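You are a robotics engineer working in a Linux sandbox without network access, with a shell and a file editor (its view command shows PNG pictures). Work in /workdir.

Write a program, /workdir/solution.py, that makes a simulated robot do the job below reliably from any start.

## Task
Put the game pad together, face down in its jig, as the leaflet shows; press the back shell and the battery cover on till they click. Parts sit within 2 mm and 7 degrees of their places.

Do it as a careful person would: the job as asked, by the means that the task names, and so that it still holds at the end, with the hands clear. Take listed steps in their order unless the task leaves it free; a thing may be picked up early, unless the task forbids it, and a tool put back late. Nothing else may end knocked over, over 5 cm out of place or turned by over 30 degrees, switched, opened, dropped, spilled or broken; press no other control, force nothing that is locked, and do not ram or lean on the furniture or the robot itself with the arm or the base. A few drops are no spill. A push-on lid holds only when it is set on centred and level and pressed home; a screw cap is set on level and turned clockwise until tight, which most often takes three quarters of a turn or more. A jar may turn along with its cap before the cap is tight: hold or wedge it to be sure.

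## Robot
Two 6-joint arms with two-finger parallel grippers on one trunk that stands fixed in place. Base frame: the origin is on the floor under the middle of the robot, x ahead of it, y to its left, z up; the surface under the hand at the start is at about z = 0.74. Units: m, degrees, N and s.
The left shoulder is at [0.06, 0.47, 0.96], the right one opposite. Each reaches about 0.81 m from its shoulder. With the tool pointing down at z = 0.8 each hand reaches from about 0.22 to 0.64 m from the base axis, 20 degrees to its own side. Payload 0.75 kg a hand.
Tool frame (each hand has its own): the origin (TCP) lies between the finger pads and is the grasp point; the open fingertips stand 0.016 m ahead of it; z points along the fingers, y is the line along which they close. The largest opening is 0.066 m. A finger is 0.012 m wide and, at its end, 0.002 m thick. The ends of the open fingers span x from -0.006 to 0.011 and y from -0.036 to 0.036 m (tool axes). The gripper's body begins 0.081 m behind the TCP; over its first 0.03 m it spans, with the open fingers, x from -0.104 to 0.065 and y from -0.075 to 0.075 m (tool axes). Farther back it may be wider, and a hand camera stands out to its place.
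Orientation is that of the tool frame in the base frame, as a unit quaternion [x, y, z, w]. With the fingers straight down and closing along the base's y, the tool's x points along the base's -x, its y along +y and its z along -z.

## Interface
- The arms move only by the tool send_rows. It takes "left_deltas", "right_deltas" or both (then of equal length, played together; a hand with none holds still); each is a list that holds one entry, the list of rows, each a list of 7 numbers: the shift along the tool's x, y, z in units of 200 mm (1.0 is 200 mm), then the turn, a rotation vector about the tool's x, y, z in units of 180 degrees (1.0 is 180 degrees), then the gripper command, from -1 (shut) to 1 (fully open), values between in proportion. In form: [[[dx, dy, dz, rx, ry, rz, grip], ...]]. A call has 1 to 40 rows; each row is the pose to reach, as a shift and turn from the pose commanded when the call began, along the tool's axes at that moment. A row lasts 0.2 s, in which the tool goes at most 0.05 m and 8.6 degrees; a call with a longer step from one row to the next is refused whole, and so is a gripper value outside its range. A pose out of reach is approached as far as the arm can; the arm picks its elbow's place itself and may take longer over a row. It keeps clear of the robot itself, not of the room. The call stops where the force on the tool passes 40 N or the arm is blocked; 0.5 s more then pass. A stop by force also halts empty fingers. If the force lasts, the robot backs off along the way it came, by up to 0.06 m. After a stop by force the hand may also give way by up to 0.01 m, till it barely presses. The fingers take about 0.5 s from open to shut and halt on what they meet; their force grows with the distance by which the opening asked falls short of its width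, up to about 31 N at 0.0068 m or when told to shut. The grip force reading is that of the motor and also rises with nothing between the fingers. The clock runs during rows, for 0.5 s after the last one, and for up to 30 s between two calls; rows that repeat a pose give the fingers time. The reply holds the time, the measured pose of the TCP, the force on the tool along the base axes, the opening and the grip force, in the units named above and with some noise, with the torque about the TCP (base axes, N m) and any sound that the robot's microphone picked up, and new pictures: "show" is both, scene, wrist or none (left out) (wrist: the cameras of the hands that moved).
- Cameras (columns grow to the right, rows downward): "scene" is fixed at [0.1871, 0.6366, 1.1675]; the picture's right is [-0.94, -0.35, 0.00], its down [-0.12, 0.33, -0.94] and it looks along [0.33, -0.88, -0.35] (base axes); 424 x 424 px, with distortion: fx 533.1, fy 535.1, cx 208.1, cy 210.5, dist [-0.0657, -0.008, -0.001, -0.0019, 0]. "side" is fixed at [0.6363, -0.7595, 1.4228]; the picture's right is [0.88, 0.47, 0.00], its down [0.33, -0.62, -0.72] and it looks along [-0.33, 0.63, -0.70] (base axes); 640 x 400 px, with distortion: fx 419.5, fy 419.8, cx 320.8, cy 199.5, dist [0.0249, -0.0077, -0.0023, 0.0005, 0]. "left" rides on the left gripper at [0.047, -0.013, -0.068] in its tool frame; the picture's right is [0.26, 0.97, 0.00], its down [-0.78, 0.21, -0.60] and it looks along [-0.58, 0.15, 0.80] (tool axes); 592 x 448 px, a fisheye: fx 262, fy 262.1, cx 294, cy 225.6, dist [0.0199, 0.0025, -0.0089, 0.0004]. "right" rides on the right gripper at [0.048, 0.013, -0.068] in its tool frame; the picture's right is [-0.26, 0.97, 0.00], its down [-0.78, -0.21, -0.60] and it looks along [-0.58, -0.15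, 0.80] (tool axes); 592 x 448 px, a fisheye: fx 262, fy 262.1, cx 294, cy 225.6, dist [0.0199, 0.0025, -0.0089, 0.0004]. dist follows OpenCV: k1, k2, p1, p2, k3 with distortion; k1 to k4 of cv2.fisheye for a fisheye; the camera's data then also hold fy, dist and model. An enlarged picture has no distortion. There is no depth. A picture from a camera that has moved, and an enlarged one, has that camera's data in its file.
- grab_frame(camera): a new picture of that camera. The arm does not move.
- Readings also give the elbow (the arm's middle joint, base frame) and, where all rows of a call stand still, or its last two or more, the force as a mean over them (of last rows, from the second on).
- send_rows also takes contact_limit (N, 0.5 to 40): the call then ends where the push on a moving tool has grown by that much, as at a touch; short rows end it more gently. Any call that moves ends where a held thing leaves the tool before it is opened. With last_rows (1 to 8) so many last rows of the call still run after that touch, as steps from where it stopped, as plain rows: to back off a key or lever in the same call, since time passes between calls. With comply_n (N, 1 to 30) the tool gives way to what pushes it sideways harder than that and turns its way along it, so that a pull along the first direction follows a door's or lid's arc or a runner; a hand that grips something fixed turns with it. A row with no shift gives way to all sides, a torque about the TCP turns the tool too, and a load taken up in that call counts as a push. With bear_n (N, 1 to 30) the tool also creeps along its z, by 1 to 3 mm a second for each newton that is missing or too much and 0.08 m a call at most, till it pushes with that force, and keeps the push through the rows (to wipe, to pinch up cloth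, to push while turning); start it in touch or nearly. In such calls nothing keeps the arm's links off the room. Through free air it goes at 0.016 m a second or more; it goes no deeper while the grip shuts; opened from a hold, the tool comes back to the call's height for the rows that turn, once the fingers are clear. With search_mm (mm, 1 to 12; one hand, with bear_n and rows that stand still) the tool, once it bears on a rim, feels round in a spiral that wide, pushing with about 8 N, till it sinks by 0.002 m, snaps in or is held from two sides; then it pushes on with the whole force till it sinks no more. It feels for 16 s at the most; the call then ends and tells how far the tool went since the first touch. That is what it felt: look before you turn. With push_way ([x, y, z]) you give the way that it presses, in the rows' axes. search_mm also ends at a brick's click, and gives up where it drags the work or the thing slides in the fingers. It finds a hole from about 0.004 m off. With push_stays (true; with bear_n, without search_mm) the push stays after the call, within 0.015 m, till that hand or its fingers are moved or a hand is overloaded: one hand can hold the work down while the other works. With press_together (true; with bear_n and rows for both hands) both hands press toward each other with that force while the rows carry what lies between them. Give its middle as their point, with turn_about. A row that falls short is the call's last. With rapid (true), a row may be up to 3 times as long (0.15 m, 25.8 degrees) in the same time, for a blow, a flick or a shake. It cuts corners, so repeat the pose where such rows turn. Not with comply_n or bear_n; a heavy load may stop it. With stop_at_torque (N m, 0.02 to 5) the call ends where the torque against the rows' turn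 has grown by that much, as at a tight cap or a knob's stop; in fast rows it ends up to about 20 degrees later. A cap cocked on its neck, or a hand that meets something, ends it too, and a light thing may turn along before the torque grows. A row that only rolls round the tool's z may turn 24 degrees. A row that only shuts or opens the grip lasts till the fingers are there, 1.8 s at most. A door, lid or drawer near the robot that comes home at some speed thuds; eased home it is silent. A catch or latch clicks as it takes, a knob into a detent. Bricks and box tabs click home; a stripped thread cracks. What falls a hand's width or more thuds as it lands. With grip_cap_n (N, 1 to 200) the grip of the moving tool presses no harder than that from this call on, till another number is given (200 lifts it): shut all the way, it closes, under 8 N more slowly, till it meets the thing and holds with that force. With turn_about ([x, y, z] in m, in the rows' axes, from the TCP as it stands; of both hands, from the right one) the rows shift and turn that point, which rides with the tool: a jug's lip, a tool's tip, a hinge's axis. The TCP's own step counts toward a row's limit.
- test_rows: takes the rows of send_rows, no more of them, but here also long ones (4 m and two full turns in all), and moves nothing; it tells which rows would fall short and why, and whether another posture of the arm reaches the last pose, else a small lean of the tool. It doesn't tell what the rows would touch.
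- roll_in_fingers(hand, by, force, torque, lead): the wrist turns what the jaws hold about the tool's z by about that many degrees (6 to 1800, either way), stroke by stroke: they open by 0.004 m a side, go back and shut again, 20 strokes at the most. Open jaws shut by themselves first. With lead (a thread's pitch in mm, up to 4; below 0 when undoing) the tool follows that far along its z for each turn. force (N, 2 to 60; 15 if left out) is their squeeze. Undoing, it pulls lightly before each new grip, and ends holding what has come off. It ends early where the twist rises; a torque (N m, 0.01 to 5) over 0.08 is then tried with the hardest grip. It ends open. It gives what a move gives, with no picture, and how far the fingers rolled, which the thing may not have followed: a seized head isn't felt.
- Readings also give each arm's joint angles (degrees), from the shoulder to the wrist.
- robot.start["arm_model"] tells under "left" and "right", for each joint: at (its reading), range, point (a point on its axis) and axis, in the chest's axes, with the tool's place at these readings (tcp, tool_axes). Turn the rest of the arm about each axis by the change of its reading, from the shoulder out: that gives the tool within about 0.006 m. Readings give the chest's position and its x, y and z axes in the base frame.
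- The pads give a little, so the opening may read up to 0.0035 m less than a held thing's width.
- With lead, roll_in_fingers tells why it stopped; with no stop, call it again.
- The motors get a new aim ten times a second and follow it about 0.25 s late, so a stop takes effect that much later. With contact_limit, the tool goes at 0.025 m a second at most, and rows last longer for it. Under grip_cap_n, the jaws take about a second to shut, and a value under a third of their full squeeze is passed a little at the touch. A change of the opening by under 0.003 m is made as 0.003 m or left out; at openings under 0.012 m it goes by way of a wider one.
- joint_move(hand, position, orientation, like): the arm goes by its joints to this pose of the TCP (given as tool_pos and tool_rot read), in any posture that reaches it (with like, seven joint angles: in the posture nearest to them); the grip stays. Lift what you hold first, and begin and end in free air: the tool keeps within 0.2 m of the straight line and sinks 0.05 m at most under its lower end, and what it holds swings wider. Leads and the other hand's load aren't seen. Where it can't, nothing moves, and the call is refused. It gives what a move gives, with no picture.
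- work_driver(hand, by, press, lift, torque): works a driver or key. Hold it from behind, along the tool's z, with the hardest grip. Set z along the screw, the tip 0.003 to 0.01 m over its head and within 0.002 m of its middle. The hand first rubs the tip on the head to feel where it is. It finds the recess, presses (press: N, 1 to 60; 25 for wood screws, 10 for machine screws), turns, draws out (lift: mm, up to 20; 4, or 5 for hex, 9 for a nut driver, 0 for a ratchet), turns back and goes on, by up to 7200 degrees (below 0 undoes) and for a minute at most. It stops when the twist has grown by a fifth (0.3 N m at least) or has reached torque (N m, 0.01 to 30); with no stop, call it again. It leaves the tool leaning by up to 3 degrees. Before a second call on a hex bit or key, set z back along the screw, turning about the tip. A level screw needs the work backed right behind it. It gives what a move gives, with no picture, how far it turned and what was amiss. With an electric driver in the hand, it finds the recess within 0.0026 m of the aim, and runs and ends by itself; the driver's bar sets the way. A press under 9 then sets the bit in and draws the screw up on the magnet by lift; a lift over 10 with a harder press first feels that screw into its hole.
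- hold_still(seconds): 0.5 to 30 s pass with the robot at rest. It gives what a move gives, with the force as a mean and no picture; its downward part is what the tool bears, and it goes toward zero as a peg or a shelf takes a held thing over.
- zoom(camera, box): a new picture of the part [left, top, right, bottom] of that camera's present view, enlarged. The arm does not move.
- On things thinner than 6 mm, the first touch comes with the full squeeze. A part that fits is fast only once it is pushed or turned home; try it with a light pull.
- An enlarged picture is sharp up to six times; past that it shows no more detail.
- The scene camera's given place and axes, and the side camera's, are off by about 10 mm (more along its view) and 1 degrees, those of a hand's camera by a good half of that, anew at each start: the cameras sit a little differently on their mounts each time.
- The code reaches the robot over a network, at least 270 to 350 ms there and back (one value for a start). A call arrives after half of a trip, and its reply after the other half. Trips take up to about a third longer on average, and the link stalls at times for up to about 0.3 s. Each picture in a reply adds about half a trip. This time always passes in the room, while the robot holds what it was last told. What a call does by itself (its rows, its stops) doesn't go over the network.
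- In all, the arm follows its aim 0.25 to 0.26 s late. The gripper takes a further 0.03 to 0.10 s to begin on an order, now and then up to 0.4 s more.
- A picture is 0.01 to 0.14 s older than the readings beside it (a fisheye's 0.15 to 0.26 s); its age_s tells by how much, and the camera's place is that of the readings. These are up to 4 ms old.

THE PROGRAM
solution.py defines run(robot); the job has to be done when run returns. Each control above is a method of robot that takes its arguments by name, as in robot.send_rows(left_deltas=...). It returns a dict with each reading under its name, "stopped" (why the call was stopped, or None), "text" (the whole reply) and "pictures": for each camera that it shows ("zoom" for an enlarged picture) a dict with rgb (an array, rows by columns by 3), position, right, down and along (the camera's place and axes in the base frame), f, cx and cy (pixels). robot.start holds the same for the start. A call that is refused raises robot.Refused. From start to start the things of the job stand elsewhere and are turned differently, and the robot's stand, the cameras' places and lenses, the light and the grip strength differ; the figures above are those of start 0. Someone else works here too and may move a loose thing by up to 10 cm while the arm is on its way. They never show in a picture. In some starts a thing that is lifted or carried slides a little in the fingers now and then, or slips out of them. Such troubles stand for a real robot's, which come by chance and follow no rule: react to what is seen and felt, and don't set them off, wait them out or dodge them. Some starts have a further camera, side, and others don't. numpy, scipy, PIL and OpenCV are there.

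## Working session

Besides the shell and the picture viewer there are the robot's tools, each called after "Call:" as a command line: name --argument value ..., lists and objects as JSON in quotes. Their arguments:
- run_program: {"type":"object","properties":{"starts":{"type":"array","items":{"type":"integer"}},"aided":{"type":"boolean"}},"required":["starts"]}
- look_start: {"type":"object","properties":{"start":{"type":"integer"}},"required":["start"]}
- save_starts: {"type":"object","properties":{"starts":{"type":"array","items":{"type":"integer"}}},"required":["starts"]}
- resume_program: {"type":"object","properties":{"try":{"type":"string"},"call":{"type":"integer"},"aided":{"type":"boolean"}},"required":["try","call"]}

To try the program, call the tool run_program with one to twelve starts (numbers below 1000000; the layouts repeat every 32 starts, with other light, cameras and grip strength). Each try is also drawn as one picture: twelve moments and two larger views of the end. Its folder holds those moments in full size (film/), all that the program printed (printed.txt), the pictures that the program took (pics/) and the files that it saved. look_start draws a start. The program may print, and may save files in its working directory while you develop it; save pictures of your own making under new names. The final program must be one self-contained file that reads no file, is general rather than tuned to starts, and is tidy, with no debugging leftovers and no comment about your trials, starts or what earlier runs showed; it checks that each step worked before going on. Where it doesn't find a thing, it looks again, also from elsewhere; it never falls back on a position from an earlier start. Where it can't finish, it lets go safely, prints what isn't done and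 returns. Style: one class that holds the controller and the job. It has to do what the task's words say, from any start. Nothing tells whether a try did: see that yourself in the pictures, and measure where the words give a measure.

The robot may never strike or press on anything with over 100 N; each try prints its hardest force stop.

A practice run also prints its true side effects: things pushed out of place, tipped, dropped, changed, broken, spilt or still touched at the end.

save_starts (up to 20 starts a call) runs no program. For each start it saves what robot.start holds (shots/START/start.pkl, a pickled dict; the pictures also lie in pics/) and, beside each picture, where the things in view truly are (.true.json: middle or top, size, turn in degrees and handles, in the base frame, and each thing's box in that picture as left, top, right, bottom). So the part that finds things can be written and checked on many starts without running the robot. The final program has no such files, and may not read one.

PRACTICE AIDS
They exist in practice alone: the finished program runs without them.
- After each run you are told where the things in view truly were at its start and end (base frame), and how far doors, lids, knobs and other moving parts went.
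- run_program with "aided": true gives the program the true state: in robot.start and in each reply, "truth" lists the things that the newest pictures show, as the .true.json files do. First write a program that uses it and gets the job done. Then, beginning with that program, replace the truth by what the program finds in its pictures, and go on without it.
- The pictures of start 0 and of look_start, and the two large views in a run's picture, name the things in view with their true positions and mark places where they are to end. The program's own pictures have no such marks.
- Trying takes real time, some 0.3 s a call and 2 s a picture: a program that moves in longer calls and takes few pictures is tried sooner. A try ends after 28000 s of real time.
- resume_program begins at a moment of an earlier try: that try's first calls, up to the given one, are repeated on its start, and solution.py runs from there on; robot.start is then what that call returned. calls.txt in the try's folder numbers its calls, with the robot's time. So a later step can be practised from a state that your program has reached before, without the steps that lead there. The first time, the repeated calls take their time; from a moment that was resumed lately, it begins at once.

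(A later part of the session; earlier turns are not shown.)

```bash
cd /workdir && sed -n 1,620p core.py
```

```text
"""Put the game pad together in its jig.

Lengths are in millimetres. A pose is a 4 x 4 matrix; a part's frame lies in the middle of its
underside, with x along its length and z up. A hand's frame lies between the ends of its
fingers, with the axes of the tool.
"""
from collections import Counter
from contextlib import suppress
from itertools import product
from types import SimpleNamespace as Record

import cv2
import numpy as np
from numpy.linalg import inv, norm
from scipy import ndimage
from scipy.optimize import least_squares, linprog
from scipy.spatial import ConvexHull
from scipy.spatial.transform import Rotation


# ---------------------------------------------------------------------------- geometry

def rotation(vector):
    return cv2.Rodrigues(np.array(vector, float))[0]


def pose(position=(0, 0, 0), axes=np.eye(3)):
    matrix = np.eye(4)
    matrix[:3, :3], matrix[:3, 3] = axes, position
    return matrix


def flat(x=0, y=0, z=0, yaw=0):
    """A level pose, turned by yaw degrees."""
    return pose((x, y, z), rotation((0, 0, np.radians(yaw))))


def downward(position, heading, tilt):
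    """A hand pose with the fingers leaning from straight down toward the heading."""
    return flat(*position, heading) @ pose(axes=rotation((0, -np.radians(tilt), 0)) @ np.diag([-1.0, 1.0, -1.0]))


def step(change):
    """The pose for a small shift and rotation vector."""
    return pose(change[:3], rotation(change[3:]))


def difference(start, end):
    """The shift and rotation vector from start to end, in the axes of start."""
    relative = inv(start) @ end
    return np.r_[relative[:3, 3], Rotation.from_matrix(relative[:3, :3]).as_rotvec()]


def apply(matrix, points):
    return points @ matrix[:3, :3].T + matrix[:3, 3]


def spread(x, y, z, tilt, yaw, pitch=None):
    """The covariance of a pose from its standard deviations in millimetres and degrees."""
    return np.diag(np.r_[x, y, z, np.radians([tilt, pitch or tilt, yaw])] ** 2)


def carry_spread(covariance, placed):
    """The covariance of a pose in its own axes, from that of the frame in which it is placed."""
    back = placed[:3, :3].T
    adjoint = np.block([[back, back @ np.cross(placed[:3, 3], np.eye(3))], [np.zeros((3, 3)), back]])
    return adjoint @ covariance @ adjoint.T


def lean(matrix):
    """By how many degrees a pose's z leans from the upright."""
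    return np.degrees(np.arccos(np.clip(matrix[..., 2, 2], -1, 1)))


def yaw_of(matrix):
    """By how many degrees a pose's x is turned about the upright."""
    return np.degrees(np.arctan2(matrix[1, 0], matrix[0, 0]))


def lowest_tip(hand):
    """The height of the lowest corner of the fingertips."""
    return hand[2, 3] - 5 * abs(hand[2, 0])


def wrap(angle):
    return (angle + np.pi) % (2 * np.pi) - np.pi


def ramp(value, low, high):
    return np.clip((value - low) / (high - low), 0, 1)


def merit(fit):
    return fit.good, fit.fair, fit.score


def disc(radius):
    return cv2.getStructuringElement(cv2.MORPH_ELLIPSE, (2 * radius + 1,) * 2)


def outline(length, width, radius, z, at=(0, 0), corner_points=9):
    """The points of a level rectangle with round corners."""
    points = []
    for quarter, signs in enumerate([(1, 1), (-1, 1), (-1, -1), (1, -1)]):
        angles = (quarter + np.linspace(0, 1, corner_points)) * np.pi / 2
        centre = np.multiply(signs, (length / 2 - radius, width / 2 - radius)) + at
        points.append(centre + radius * np.c_[np.cos(angles), np.sin(angles)])
    points = np.vstack(points)
    return np.c_[points, np.full(len(points), z)]


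def circle(radius, z, at=(0, 0)):
    return outline(2 * radius, 2 * radius, radius, z, at)


def solid(*outlines, hollow=False):
    """The convex body round some outlines. A hollow one hides nothing."""
    points = np.vstack(outlines)
    planes = np.unique(ConvexHull(points).equations.round(5), axis=0)
    return Record(points=points, planes=planes, hollow=hollow)


def block(length, width, radius, bottom, top, at=(0, 0), bevels=(0, 0), corner_points=9, hollow=False):
    """An upright body, bevelled at the bottom and at the top."""
    levels = [(bevels[0], bottom), (0, bottom + bevels[0]), (0, top - bevels[1]), (bevels[1], top)]
    return solid(*[outline(length - 2 * inset, width - 2 * inset, max(radius - inset, 0.3 * radius), z, at,
                           corner_points) for inset, z in levels], hollow=hollow)


def peg(radius, bottom, top, at=(0, 0), bevels=(0, 0)):
    return block(2 * radius, 2 * radius, radius, bottom, top, at, bevels)


def surface(shape, placed):
    """The corner points of a shape at a pose."""
    return apply(placed, np.vstack([body.points for body in shape.solids]))


def postures(shape):
    """The poses in which a shape can rest on level ground, with its middle over the origin; upright first."""
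    profile = surface(shape, np.eye(4))[:, 1:]
    hull, poses = ConvexHull(profile), []
    for (y, z, offset), (a, b) in zip(hull.equations, hull.simplices):
        if y > -0.01 and norm(profile[a] - profile[b]) > 5.5:
            axes = rotation((-np.arctan2(y, -z), 0, 0))
            poses.append(pose((0, -axes[1, 2] * shape.size[2] / 2, -offset), axes))
    return sorted(poses, key=lean)


def perch(x, y):
    """The front shell's pose in the jig when its side or corner toward x and y rests on the jig's rim."""
    rise = 4.9 / (abs(x) + abs(y))
    return flat(z=12.45) @ step((0, 0, 0, rise * y / 58, -rise * x / 146, 0)) @ flat(z=-10)


# ---------------------------------------------------------------------------- the parts

PINS = [(-24, -18), (24, -18), (-60, 18), (60, 18)]
CATCHES = [(14, 3, (0, -26)), (14, 3, (0, 26)), (3, 14, (-70, 0)), (3, 14, (70, 0))]
DIAMOND = np.array([(12, 0), (0, 12), (-12, 0), (0, -12)])
CROSS = [(x, y) for a, b in [(1, 0), (0, 1), (-1, 0), (0, -1)]
         for x, y in np.array([(13.88, -4.88), (13.88, 4.88), (4.88, 4.88)]) @ [(a, b), (-b, a)]]


# Solids give a part's outline. Marks are borders of its colour and creases are other sharp edges.
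SHAPES = {
    'front shell': Record(
        size=(146, 58, 19),
        solids=[block(146, 58, 14.1, 14.9, 19, hollow=True)]
        + [solid(circle(1.5, 18.7, at), circle(1.5, 25.5, at), circle(0.6, 28, at)) for at in PINS],
        marks=[circle(5.64, 16, at) for at in DIAMOND + (42, 0)] + [circle(3.87, 16, (x, -6)) for x in (-9, 9)]
        + [np.array([(x - 42, y, 16) for x, y in CROSS])],
        creases=[outline(142, 54, 12.1, 19)]),
    'button': Record(
        size=(13, 13, 11.5), marks=[], creases=[circle(6.62, 11), circle(6.62, 8.9), circle(4, 0)],
        solids=[peg(6.62, 8.9, 11.6, bevels=(0, 0.6)), solid(circle(4, 0), circle(5.3, 1.6), circle(5.3, 8.9))]),
    'key': Record(
        size=(31, 31, 11.5), marks=[], creases=[circle(15.55, 10.8)],
        solids=[peg(15.55, 8.5, 11.5, bevels=(0, 0.7))]
        + [block(*sides, 0.1, 0, 8.5, bevels=(0.9, 0), corner_points=2) for sides in [(27.1, 9.1), (9.1, 27.1)]]),
    'strip': Record(
        size=(32, 11, 10.4), marks=[], creases=[outline(31.85, 11, 3, 10.1)],
        solids=[block(31.85, 11, 3, 8, 10.4, bevels=(0.4, 0.3))]
        + [peg(3.55, 0, 8, (x, 0), bevels=(0.6, 0)) for x in (-9, 9)]),
    'rubber': Record(
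        size=(44, 44, 4), solids=[block(43.9, 43.9, 5.1, 0, 2.45)], creases=[outline(43.9, 43.9, 5.1, 2.45)],
        marks=[circle(2.62, 3.25, at) for at in DIAMOND] + [circle(2, 2.45, (x, -x)) for x in (-18, 18)]),
    'board': Record(
        size=(132, 46, 7), solids=[block(132.1, 45.9, 6, 0.9, 1.5)], creases=[],
        marks=[circle(2, 1.5, at) for at in PINS]),
    'back shell': Record(
        size=(146, 58, 18),
        solids=[block(146, 58, 14.1, 0, 13.7, bevels=(0, 0.3)), block(46, 29.9, 2, 13.7, 18, hollow=True)],
        marks=[outline(5.1, 6.1, 0.1, 13.9, (x, 0)) for x in (-6.5, 6.5)],
        creases=[outline(42, 26, 0.3, 18), outline(145.7, 57.7, 14, 13.6)]),
    'battery': Record(
        size=(41, 25, 9), marks=[], creases=[],
        solids=[block(40.75, 24.8, 0.9, 0, 9, bevels=(0.7, 0.7), corner_points=2)]),
    'cover': Record(
        size=(50, 34, 12), marks=[], creases=[outline(46.4, 30.4, 0.5, 0), outline(50.3, 34.3, 2.6, 10.5)],
        solids=[block(50.3, 34.3, 2.6, 0, 11.9, bevels=(0, 0.8))]),
}

# What each kind of part looks like: its shape and its colour.
KINDS = {
    'front shell': ('front shell', 'teal'), 'direction key': ('key', 'dark'), 'start strip': ('strip', 'dark'),
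    'orange button': ('button', 'orange'), 'cream button': ('button', 'cream'), 'rubber': ('rubber', 'white'),
    'board': ('board', 'green'), 'back shell': ('back shell', 'teal'), 'battery': ('battery', 'yellow'),
    'cover': ('cover', 'teal'),
}

TOPPLING = ('direction key', 'start strip', 'orange button', 'cream button', 'cover')

# The turns at which a part has the same outline, though its holes lie elsewhere.
LIKE_TURNS = dict.fromkeys(KINDS, (0,)) | {'rubber': (0, 90), 'board': (0, 180)}

# The jig with the front shell in it, from the outside in, for keeping the fingers clear.
JIG = [outline(193.5, 79.2, 2, 4.8), outline(158.8, 70.8, 18, 14.9), outline(146, 58, 14, 19), outline(142, 54, 12, 16),
       *[outline(length, width, 0.5, 23, at) for length, width, at in CATCHES], *[circle(1.5, 28, at) for at in PINS]]

FLOOR = block(146, 58, 14, 1, 16)

# How each shape may be gripped: the force, the heights of the fingertips in its frame (the first is
# preferred) and the grips, each as the hand's heading, the width between the fingers and a shift along the heading.
ALL_ROUND = range(0, 360, 15)
GRIPS = {
    'button': (24, (6.4, 7.5, 8.7), [(heading, 13, 0) for heading in ALL_ROUND]),
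    'key': (24, (6.6, 7.5, 8.5), [(heading, 31, 0) for heading in ALL_ROUND]),
    'strip': (24, (6, 7, 8), [(90, 32, 0), (90, 32, 2.5), (270, 32, 0), (270, 32, 2.5), (0, 11, 0), (180, 11, 0)]),
    'rubber': (12, (-2, 0), [(heading, 44, shift) for heading in (0, 90, 180, 270) for shift in (0, -8)]),
    'board': (16, (-2, 0), [(heading, 46, shift) for heading in (0, 180) for shift in (18, -18, -35)]),
    'back shell': (16, (6,), [(heading, 58, shift) for heading in (0, 180) for shift in (0, -15, -30)]),
    'battery': (16, (4.5,), [(0, 25, 0), (90, 41, 0), (180, 25, 0), (270, 41, 0)]),
    'cover': (12, (5,), [(0, 34, 0), (90, 50, 0), (180, 34, 0), (270, 50, 0)]),
}

# Where each shape may be pressed on.
PRESS_SPOTS = {
    'button': [(x, y, 11.5) for x, y in DIAMOND / 4], 'key': [(x, y, 11.5) for x, y in DIAMOND / 2],
    'strip': [(-7, 0, 10.4), (7, 0, 10.4)], 'rubber': [(-10, 10, 2.5), (10, -10, 2.5)],
    'board': [(-48, -4, 1.5), (48, -4, 1.5)], 'back shell': [(0, 0, 13.9), (-50, 0, 13.7), (50, 0, 13.7)],
    'battery': [(-10, 0, 9), (10, 0, 9)], 'cover': [(0, 0, 11.9), (-14, 0, 11.9), (14, 0, 11.9)],
}

# The leaflet's steps: the part, what it goes onto, its seat there, the turns at which it fits,
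# how far above the seat it begins to engage and whether it has to click.
STEPS = [Record(kind=kind, base=base, seat=seat, turns=turns, entry=entry, clicks=clicks)
         for kind, base, seat, turns, entry, clicks in [
    ('direction key', 'front shell', flat(-42, 0, 7.5), (0, 90, 180, 270), 8.5, False),
    ('start strip', 'front shell', flat(0, -6, 8), (0, 180), 8, False),
    ('orange button', 'front shell', flat(30, 0, 7.4), ALL_ROUND, 8.6, False),
    ('orange button', 'front shell', flat(42, -12, 7.4), ALL_ROUND, 8.6, False),
    ('cream button', 'front shell', flat(42, 12, 7.4), ALL_ROUND, 8.6, False),
    ('cream button', 'front shell', flat(54, 0, 7.4), ALL_ROUND, 8.6, False),
    ('rubber', 'front shell', flat(-42, 0, 19), (0, 180), 9, False),
    ('rubber', 'front shell', flat(42, 0, 19), (90, 270), 9, False),
    ('board', 'front shell', flat(0, 0, 23), (0,), 5, False),
    ('back shell', 'front shell', flat(0, 0, 19), (0, 180), 4.5, True),
    ('battery', 'back shell', flat(0, 0, 13.9), (0, 180), 4.1, False),
    ('cover', 'back shell', flat(0, 0, 13.7), (0, 180), 4.5, True),
]]

TABLE_HEIGHT = 740.0
REST_HEIGHT = 13.5
WORK_RADIUS = 420.0                                          # how far from the jig parts are sought and laid
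MAP_CORNER, MAP_SIZE = np.array([200, -560]), (600, 1120)    # the top view: 1 mm a cell, rows along x
JOINTS = [0, 1, 3, 4, 5, 6]                                  # the readings that belong to real joints
SHOULDER, BEND, WRIST = 1, 4, [3, 4, 5]
FULL_OPENING = 66.0
VIEW_SHIFTS = [(0, 0), (-55, -35), (35, 55)]                 # for each round of wide pictures
WRIST_TO_TIPS = 216.0
ARM_LENGTH = 606.0
PICK_GAP, RELEASE_GAP = 9.0, 4.0                             # how much wider than a part the fingers open
GOOD_MATCH, FAIR_MATCH = 0.84, 0.7                           # shares of a part's edges that a picture must show
CROSSING = 70.0                                              # at this height a held part clears the game pad
TOPPLED = 35.0                                               # degrees of lean
RIGHTING_TILTS = range(-40, 60, 10)
RELAY_COST = 9.0
MAX_REACH = 585.0                                            # from the shoulder to the wrist
LEEWAY = 10.0                                                # by how much an arm may exceed its limits at need
SHOULDER_LEVEL = np.radians(80.5)                            # the shoulder's reading with the upper arm level
TRUNK_FRONT = 258.0                                          # how far ahead a low hand must stay


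class Unreachable(RuntimeError):
    """The arm cannot take a pose."""


class GamePadAssembler:
    """Controls both arms and does the job."""

    def __init__(self, robot):
        self.robot = robot
        self.arms = [self.describe_arm(name) for name in ('left', 'right')]
        self.busy = self.arms[1]  # the arm that has the middle of the table
        self.table = TABLE_HEIGHT
        self.shell = None       # the front shell's record, as for a part
        self.parts = []         # the loose ones
        self.fitted = []
        self.sightings = []     # (arm, joint angles, pose of the shell in the camera's frame)
        self.clicked = False    # whether a catch was heard to take since the last part was picked up
        self.misses = 0         # how often in a row the hand has failed to pick up a part
        self.mat = None         # which map cells belong to the work area
        self.clutter = None     # how high the things that are no parts may stand, per map cell

    # ------------------------------------------------------------------------ kinematics

    def describe_arm(self, name):
        start = self.robot.start
        model, chest = start['arm_model'][name], np.array(start['chest position'])
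        axes = np.array(model['axis'])[JOINTS]
        points = (np.array(model['point'])[JOINTS] + chest) * 1000
        arm = Record(
            name=name, side=1 if name == 'left' else -1, axes=axes / norm(axes, axis=1)[:, None], points=points,
            shoulder=points[1], zero=np.radians(model['at'])[JOINTS], limits=np.radians(model['range'])[JOINTS],
< truncated lines 316-355 >
...p(errors[6:])

    def hand_pose(self, arm):
        return self.camera_pose(arm, arm.q) @ arm.tips

    def joints_for(self, arm, hand, near):
        tool = hand @ inv(arm.mount @ step(arm.errors[6:]) @ arm.tips)
        q = self.inverse(arm, tool, near + arm.errors[:6]) - arm.errors[:6]
        if (q < np.minimum(arm.limits[:, 0], arm.q - 0.01)).any() or (q > np.maximum(arm.limits[:, 1], arm.q + 0.01)).any():
            raise Unreachable('a pose is beyond the range of a joint')
        return q

    @staticmethod
    def reach(arm, hands):
        """How far the wrist is from the shoulder at these hand poses."""
        return norm(hands[..., :3, 3] - WRIST_TO_TIPS * hands[..., :3, 2] - arm.shoulder, axis=-1)

    @staticmethod
    def bearings(arm, hands):
        """The direction from the shoulder to the hand, and the hand's heading from that direction."""
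        azimuth = np.arctan2(hands[..., 1, 3] - arm.shoulder[1], hands[..., 0, 3] - arm.shoulder[0])
        return azimuth, wrap(np.arctan2(-hands[..., 0, 1], hands[..., 1, 1]) - azimuth)

    def strain(self, arm, hands, leeway=0):
        """How awkward the hand poses are for the arm; infinite where it must not go."""
        reach, turn = self.reach(arm, hands), np.degrees(self.bearings(arm, hands)[1])
        wrist = hands[..., :3, 3] - WRIST_TO_TIPS * hands[..., :3, 2] - arm.shoulder
        out = norm(wrist[..., :2], axis=-1)
        elbow, rise = np.arccos(np.clip(reach / ARM_LENGTH, 0, 1)), np.arctan2(wrist[..., 2], out)
        outward = (wrist[..., :2] * hands[..., :2, 2]).sum(-1) / out
        bend = np.degrees(np.arctan2(-hands[..., 2, 2], outward) - elbow + rise - arm.errors[BEND])
        travel = np.degrees(arm.limits[SHOULDER, 1] + arm.errors[SHOULDER] - SHOULDER_LEVEL + elbow + rise)
        room = hands[..., 0, 3] - 110 * hands[..., 0, 2].clip(0) + 0.3 * (hands[..., 2, 3] - self.table) - TRUNK_FRONT
        cost = (((reach - 520).clip(0) / 20) ** 2 + (turn / 80) ** 2 + ((25 - bend).clip(0) / 10) ** 2
                + (2 - travel).clip(0) ** 2 + ((20 - room).clip(0) / 8) ** 2)
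        allowed = ((reach < MAX_REACH + leeway) & (np.abs(turn) < 135 + leeway) & (bend > 10 - leeway / 4) & (bend < 100)
                   & (travel > 0.8 - leeway / 12) & (room > -leeway / 3))
        return np.where(allowed, cost, np.inf)

    # ------------------------------------------------------------------------ motion

    def read(self, arm, reply):
        """Take the arm's state from a reply. The joint and tool readings together beat their rounding."""
        q = np.radians(reply[f'{arm.name}_joint angles'])[JOINTS]
        tool = pose(np.multiply(reply[f'{arm.name}_tool_pos'], 1000),
                    Rotation.from_quat(reply[f'{arm.name}_tool_rot']).as_matrix())
        error, jacobian = self.tool_error(arm, q, tool)
        weights = 1 / np.repeat([0.1, 7e-4], 3)
        system = np.vstack([jacobian * weights[:, None], np.eye(6) / 5.5e-4])
        arm.q = q + np.linalg.lstsq(system, np.r_[error * weights, np.zeros(6)], rcond=None)[0]
        arm.opening = reply[f'{arm.name}_opening'] * 1000

    def dead_band(self, arm, q):
        """How far each joint sags from its aim, and how far the aim must lead to overcome its friction."""
        lever = norm((self.forward(arm, q)[0][:3, 3] - arm.shoulder)[:2]) / 1000
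        sag = np.radians([0, 2.8 * lever, 0.32, 0, 0.07, 0]) + arm.bias
        return sag, np.radians([0.16, 0.55 + 1.3 * lever, 0.47, 0.1, 0.2, 0.15]) + arm.slack

    def take_aim(self, arm):
        """Command the arm to stay where it is, so that the commanded pose is known."""
        arm.aim = self.forward(arm, arm.q - self.dead_band(arm, arm.q)[0])[0]
        self.read(arm, self.robot.joint_move(hand=arm.name, position=(arm.aim[:3, 3] / 1000).tolist(),
                                             orientation=Rotation.from_matrix(arm.aim[:3, :3]).as_quat().tolist()))

    def unflip(self, arm):
        """Bring a wrist that has flipped over back to its usual posture, well above the table."""
        self.send(arm, [flat(z=100) @ arm.aim])
        usual = arm.q * (1, 1, 1, 1, -1, 1) - np.pi * np.sign(arm.q) * (0, 0, 0, 1, 0, 1)
        self.follow(arm, list(np.linspace(arm.q, usual, 24)), touching=True)

    def send(self, arm, aims, **options):
        """Play the tool poses as rows. Returns the last reply; a stop drops the rows after it."""
        rows = []
        for aim in aims:
            last = rows[-1] if rows else arm.aim
            change = difference(last, aim)
            count = int(max(norm(change[:3]) / 45, norm(change[3:]) / 0.14)) + 1
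            rows += [last @ step(change * (i + 1) / count) for i in range(count)]
        for batch in np.array_split(rows, -(-len(rows) // 40)):
            deltas = [[*(difference(arm.aim, row) / np.repeat([200, np.pi], 3)).tolist(),
                       2 * float(arm.grip) / FULL_OPENING - 1] for row in batch]
            reply = self.robot.send_rows(**{f'{arm.name}_deltas': [deltas]}, **options)
            self.read(arm, reply)
            self.clicked |= any(sound in reply['text'] for sound in ('snap', 'click'))
            arm.aim = batch[-1]
            astray = difference(self.forward(arm, arm.q)[0], arm.aim)
            if 'out of reach' in reply['text']:
                self.take_aim(arm)
                raise Unreachable('the arm falls short of a pose')
            if reply['stopped'] or norm(astray[:3]) > 60 or norm(astray[3:]) > 0.25:
                self.take_aim(arm)
                break
        return reply

    def drawn_in(self, arm, hand, *others):
        """The hand pose, drawn toward the shoulder if it lies beyond the usual reach and that of the other poses."""
        excess = max(0, self.reach(arm, hand) - max(MAX_REACH, *self.reach(arm, np.array(others))))
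        inward = (arm.shoulder - hand[:3, 3])[:2]
        return flat(*excess * inward / norm(inward)) @ hand

    def line(self, arm, start, end, pace):
        """Hand poses along a straight line, at most pace apart and closer toward its ends."""
        swing = sum(self.bearings(arm, end)) - sum(self.bearings(arm, start))
        tilt = difference(start, pose(axes=rotation((0, 0, -swing))) @ end)[3:]
        shift = end[:3, 3] - start[:3, 3]
        count = int(1.5 * max(norm(shift) / pace, abs(swing) / 0.12, norm(tilt) / 0.09)) + 1
        hands = [pose(start[:3, 3] + shift * share, rotation((0, 0, swing * share)) @ start[:3, :3] @ rotation(tilt * share))
                 for share in (1 - np.cos(np.linspace(0, np.pi, count + 1)[1:])) / 2]
        return np.array([self.drawn_in(arm, hand, start, end) for hand in hands])

    def route(self, arm, waypoints, pace):
        """Joint angles along straight lines through the hand poses."""
        path = [arm.q]
        for start, end in zip([self.hand_pose(arm), *waypoints], waypoints):
            for hand in self.line(arm, start, end, pace):
                q = self.joints_for(arm, hand, path[-1])
                path += list(np.linspace(path[-1], q, int(np.abs(q - path[-1]).max() / 0.2) + 2)[1:])
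        return path

    def follow(self, arm, path, touching, until=None):
        """Take the joints along a path, or only until a condition holds.

        The aim leads each joint by its friction. At the end it goes to the middle of the dead
        band, where the joint does not creep. Free moves also refine the dead band's model.
        """
        aims, lead = [], np.zeros(6)
        for before, q in zip(path, path[1:]):
            sag, band = self.dead_band(arm, q)
            lead = np.clip(lead + 15 * (q - before), -band, band)
            if not aims:
                aims.append(before - sag + 0.8 * lead)
            aims.append(q - sag + lead)
        aims += [aims[-1], path[-1] - sag]
        for stretch in np.array_split(aims, len(aims) // 4 if until else 1):
            reply = self.send(arm, [self.forward(arm, q)[0] for q in stretch])
            if until and (reply['stopped'] or until()):
                return self.follow(arm, [arm.q, arm.q], touching)
        if not touching and not reply['stopped']:
            miss = np.clip(arm.q - path[-1], -0.006, 0.006)
            arm.bias += 0.15 * miss
            arm.slack = np.clip(arm.slack - 0.05 * miss * lead / band, -0.001, 0.003)
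        return reply

    def move(self, arm, *waypoints, pace=35, touching=False):
        return self.follow(arm, self.route(arm, waypoints, pace), touching)

    def creep(self, arm, goal, point, joints, touching=False, stir=0, drift=(0, 0)):
        """Make a small move with only some joints, while friction holds the others.

        The point that rides with the hand goes where the goal pose has it; the wrist alone cannot
        set its height. With stir, the wrist then feels round in a spiral of that radius till the
        point sinks, and makes up for the drift that the soft arm shows when it presses on something.
        """
        hand = self.hand_pose(arm)
        now = apply(hand @ inv(goal), point)
        tool, jacobian = self.forward(arm, arm.q + arm.errors[:6])
        jacobian[:3] += np.cross(jacobian[3:].T, now - tool[:3, 3]).T

        def turns(change, moving):
            weights = np.array([1, 1, SHOULDER in moving, 12, 12, 60])
            return np.eye(6)[:, moving] @ np.linalg.pinv((jacobian[:, moving].T * weights).T) @ (change * weights)

        def sunk():
            return apply(self.hand_pose(arm) @ inv(goal), point)[2] < point[2] + 1.2

        end = arm.q + turns(np.r_[point - now, hand[:3, :3] @ difference(hand, goal)[3:]], joints)
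        path = list(np.linspace(arm.q, end, int(norm(point - now) / 1.5) + 2))
        if stir:
            turn = np.arange(32) / 8
            spiral = stir * np.interp(turn, (0, 1.5, 4), (0.3, 1, 0.1)) * np.exp(2j * np.pi * turn) - complex(*drift)
            path += [end + turns(np.r_[spot.real, spot.imag, np.zeros(4)], WRIST) for spot in spiral]
        return self.follow(arm, path, touching, sunk if stir else None)

    def travel(self, arm, goal, height=CROSSING):
        """Go to a pose, crossing the table with the fingertips at least that far above it.

        Where the wrist cannot swing straight round, it takes an easy posture on the way.
        """
        if arm.q[BEND] < 0:
            self.unflip(arm)
        here = self.hand_pose(arm)
        if norm((goal - here)[:2, 3]) < 15 and norm(difference(here, goal)[3:]) < 0.2:
            height = max(here[2, 3], goal[2, 3]) - self.table
        start, end = (self.drawn_in(arm, flat(z=max(0, self.table + height - hand[2, 3])) @ hand, hand)
                      for hand in (here, goal))
        try:
            self.move(arm, start, end, goal)
        except Unreachable:
            middle = self.easiest_hand((start + end)[:3, 3] / 2 + (0, 0, 50), 0, [arm])[1]
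            self.move(arm, start, middle, end, goal)

    def set_grip(self, arm, opening, **options):
        arm.grip = float(np.clip(opening, 0, FULL_OPENING))
        self.send(arm, [arm.aim], **options)

    def park(self, arm):
        self.travel(arm, downward((310, arm.side * 330, self.table + 190), 0, 0), 130)

    # ------------------------------------------------------------------------ pictures

    def photograph(self, arm, points=None):
        """A picture from the hand camera: the whole view, or enlarged round the given points."""
        if points is None:
            picture = self.robot.grab_frame(camera=arm.name)['pictures'][arm.name]
        else:
            wide = self.robot.start['pictures'][arm.name]
            height, width = wide['rgb'].shape[:2]
            pixels = self.project(Record(lens=wide), apply(inv(self.camera_pose(arm, arm.q)), points))
            low, high = np.clip([pixels.min(0), pixels.max(0)], (60, 0), (width - 60, height))
            half = np.clip((high - low).max() / 2, 50, height / 2 - 20)
            centre = np.clip((low + high) / 2, half, np.subtract((width, height), half))
            box = [int(value) for value in np.r_[centre - half, centre + half]]
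            picture = self.robot.zoom(camera=arm.name, box=box)['pictures']['zoom']
        return Record(arm=arm, q=arm.q, opening=arm.opening, lens=picture, rgb=picture['rgb'].astype(np.float32))

    @staticmethod
    def project(view, points):
        """The pixels of points that are given in the camera's frame."""
        lens = view.lens
        if lens.get('model') == 'fisheye':
            radius = np.maximum(norm(points[..., :2], axis=-1), 1e-9)
            angle = np.arctan2(radius, points[..., 2])
            scale = angle * np.polyval([*lens['dist'][::-1], 1], angle ** 2) / radius
        else:
            scale = 1 / np.maximum(points[..., 2], 1e-3)
        return points[..., :2] * scale[..., None] * lens['f'] + (lens['cx'], lens['cy'])

    @staticmethod
    def sample(image, pixels, border=cv2.BORDER_REPLICATE):
        return cv2.remap(image, pixels.astype(np.float32), None, cv2.INTER_LINEAR, borderMode=border)

    @staticmethod
    def tints(rgb, blur=1.0):
        """The logarithms of red over green, of blue over green and of the brightness."""
        levels = np.log(cv2.GaussianBlur(rgb, (0, 0), blur) + 4)
        return np.dstack([levels[..., 0] - levels[..., 1], levels[..., 2] - levels[..., 1], levels.mean(2)])

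    @staticmethod
    def commonest_tint(tints):
        """The tint that prevails among the bright pixels, which is the table's."""
        bright = tints[tints[:, 2] > np.percentile(tints[:, 2], 90) - 0.6]
        tint = np.median(bright, axis=0)
        for _ in range(5):
            tint = np.median(bright[norm(bright[:, :2] - tint[:2], axis=1) < 0.06], axis=0)
        return tint

    @staticmethod
    def colour_map(tints, colour):
        """How well each pixel matches a colour, from 0 to 1. The tints are relative to the table's."""
        red, blue, light = np.moveaxis(tints, 2, 0)
        warm = red - blue
        return {
            'table': lambda: ramp(np.hypot(red, blue), 0.05, 0.03) * ramp(light, -0.7, -0.5),
            'teal': lambda: ramp(red, -0.07, -0.16) * ramp(blue - 0.25 * red, -0.05, 0),
            'green': lambda: ramp(red, -0.04, -0.14) * ramp(blue - 0.25 * red, -0.02, -0.07),
            'orange': lambda: ramp(red, 0.16, 0.26) * ramp(red + 0.7 * blue, 0.04, 0.1),
            'yellow': lambda: ramp(blue, -0.18, -0.3) * ramp(red + 0.6 * blue, 0, -0.05),
            'cream': lambda: ramp(warm + 0.4 * light.clip(0), 0.11, 0.17) * ramp(warm, 0.45, 0.35) * ramp(red, 0, 0.04),
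            'white': lambda: ramp(red, 0.015, 0.035) * ramp(warm, 0.25, 0.15) * ramp(light, -0.5, -0.3),
            'dark': lambda: (ramp(light - 12 * red.clip(0, 0.05), -0.7, -0.85) * ramp(red, -0.14, -0.05)
                             * ramp(warm, 0.35, 0.2)),
        }[colour]().astype(np.float32)

    # ------------------------------------------------------------------------ fitting shapes to pictures

    @staticmethod
```

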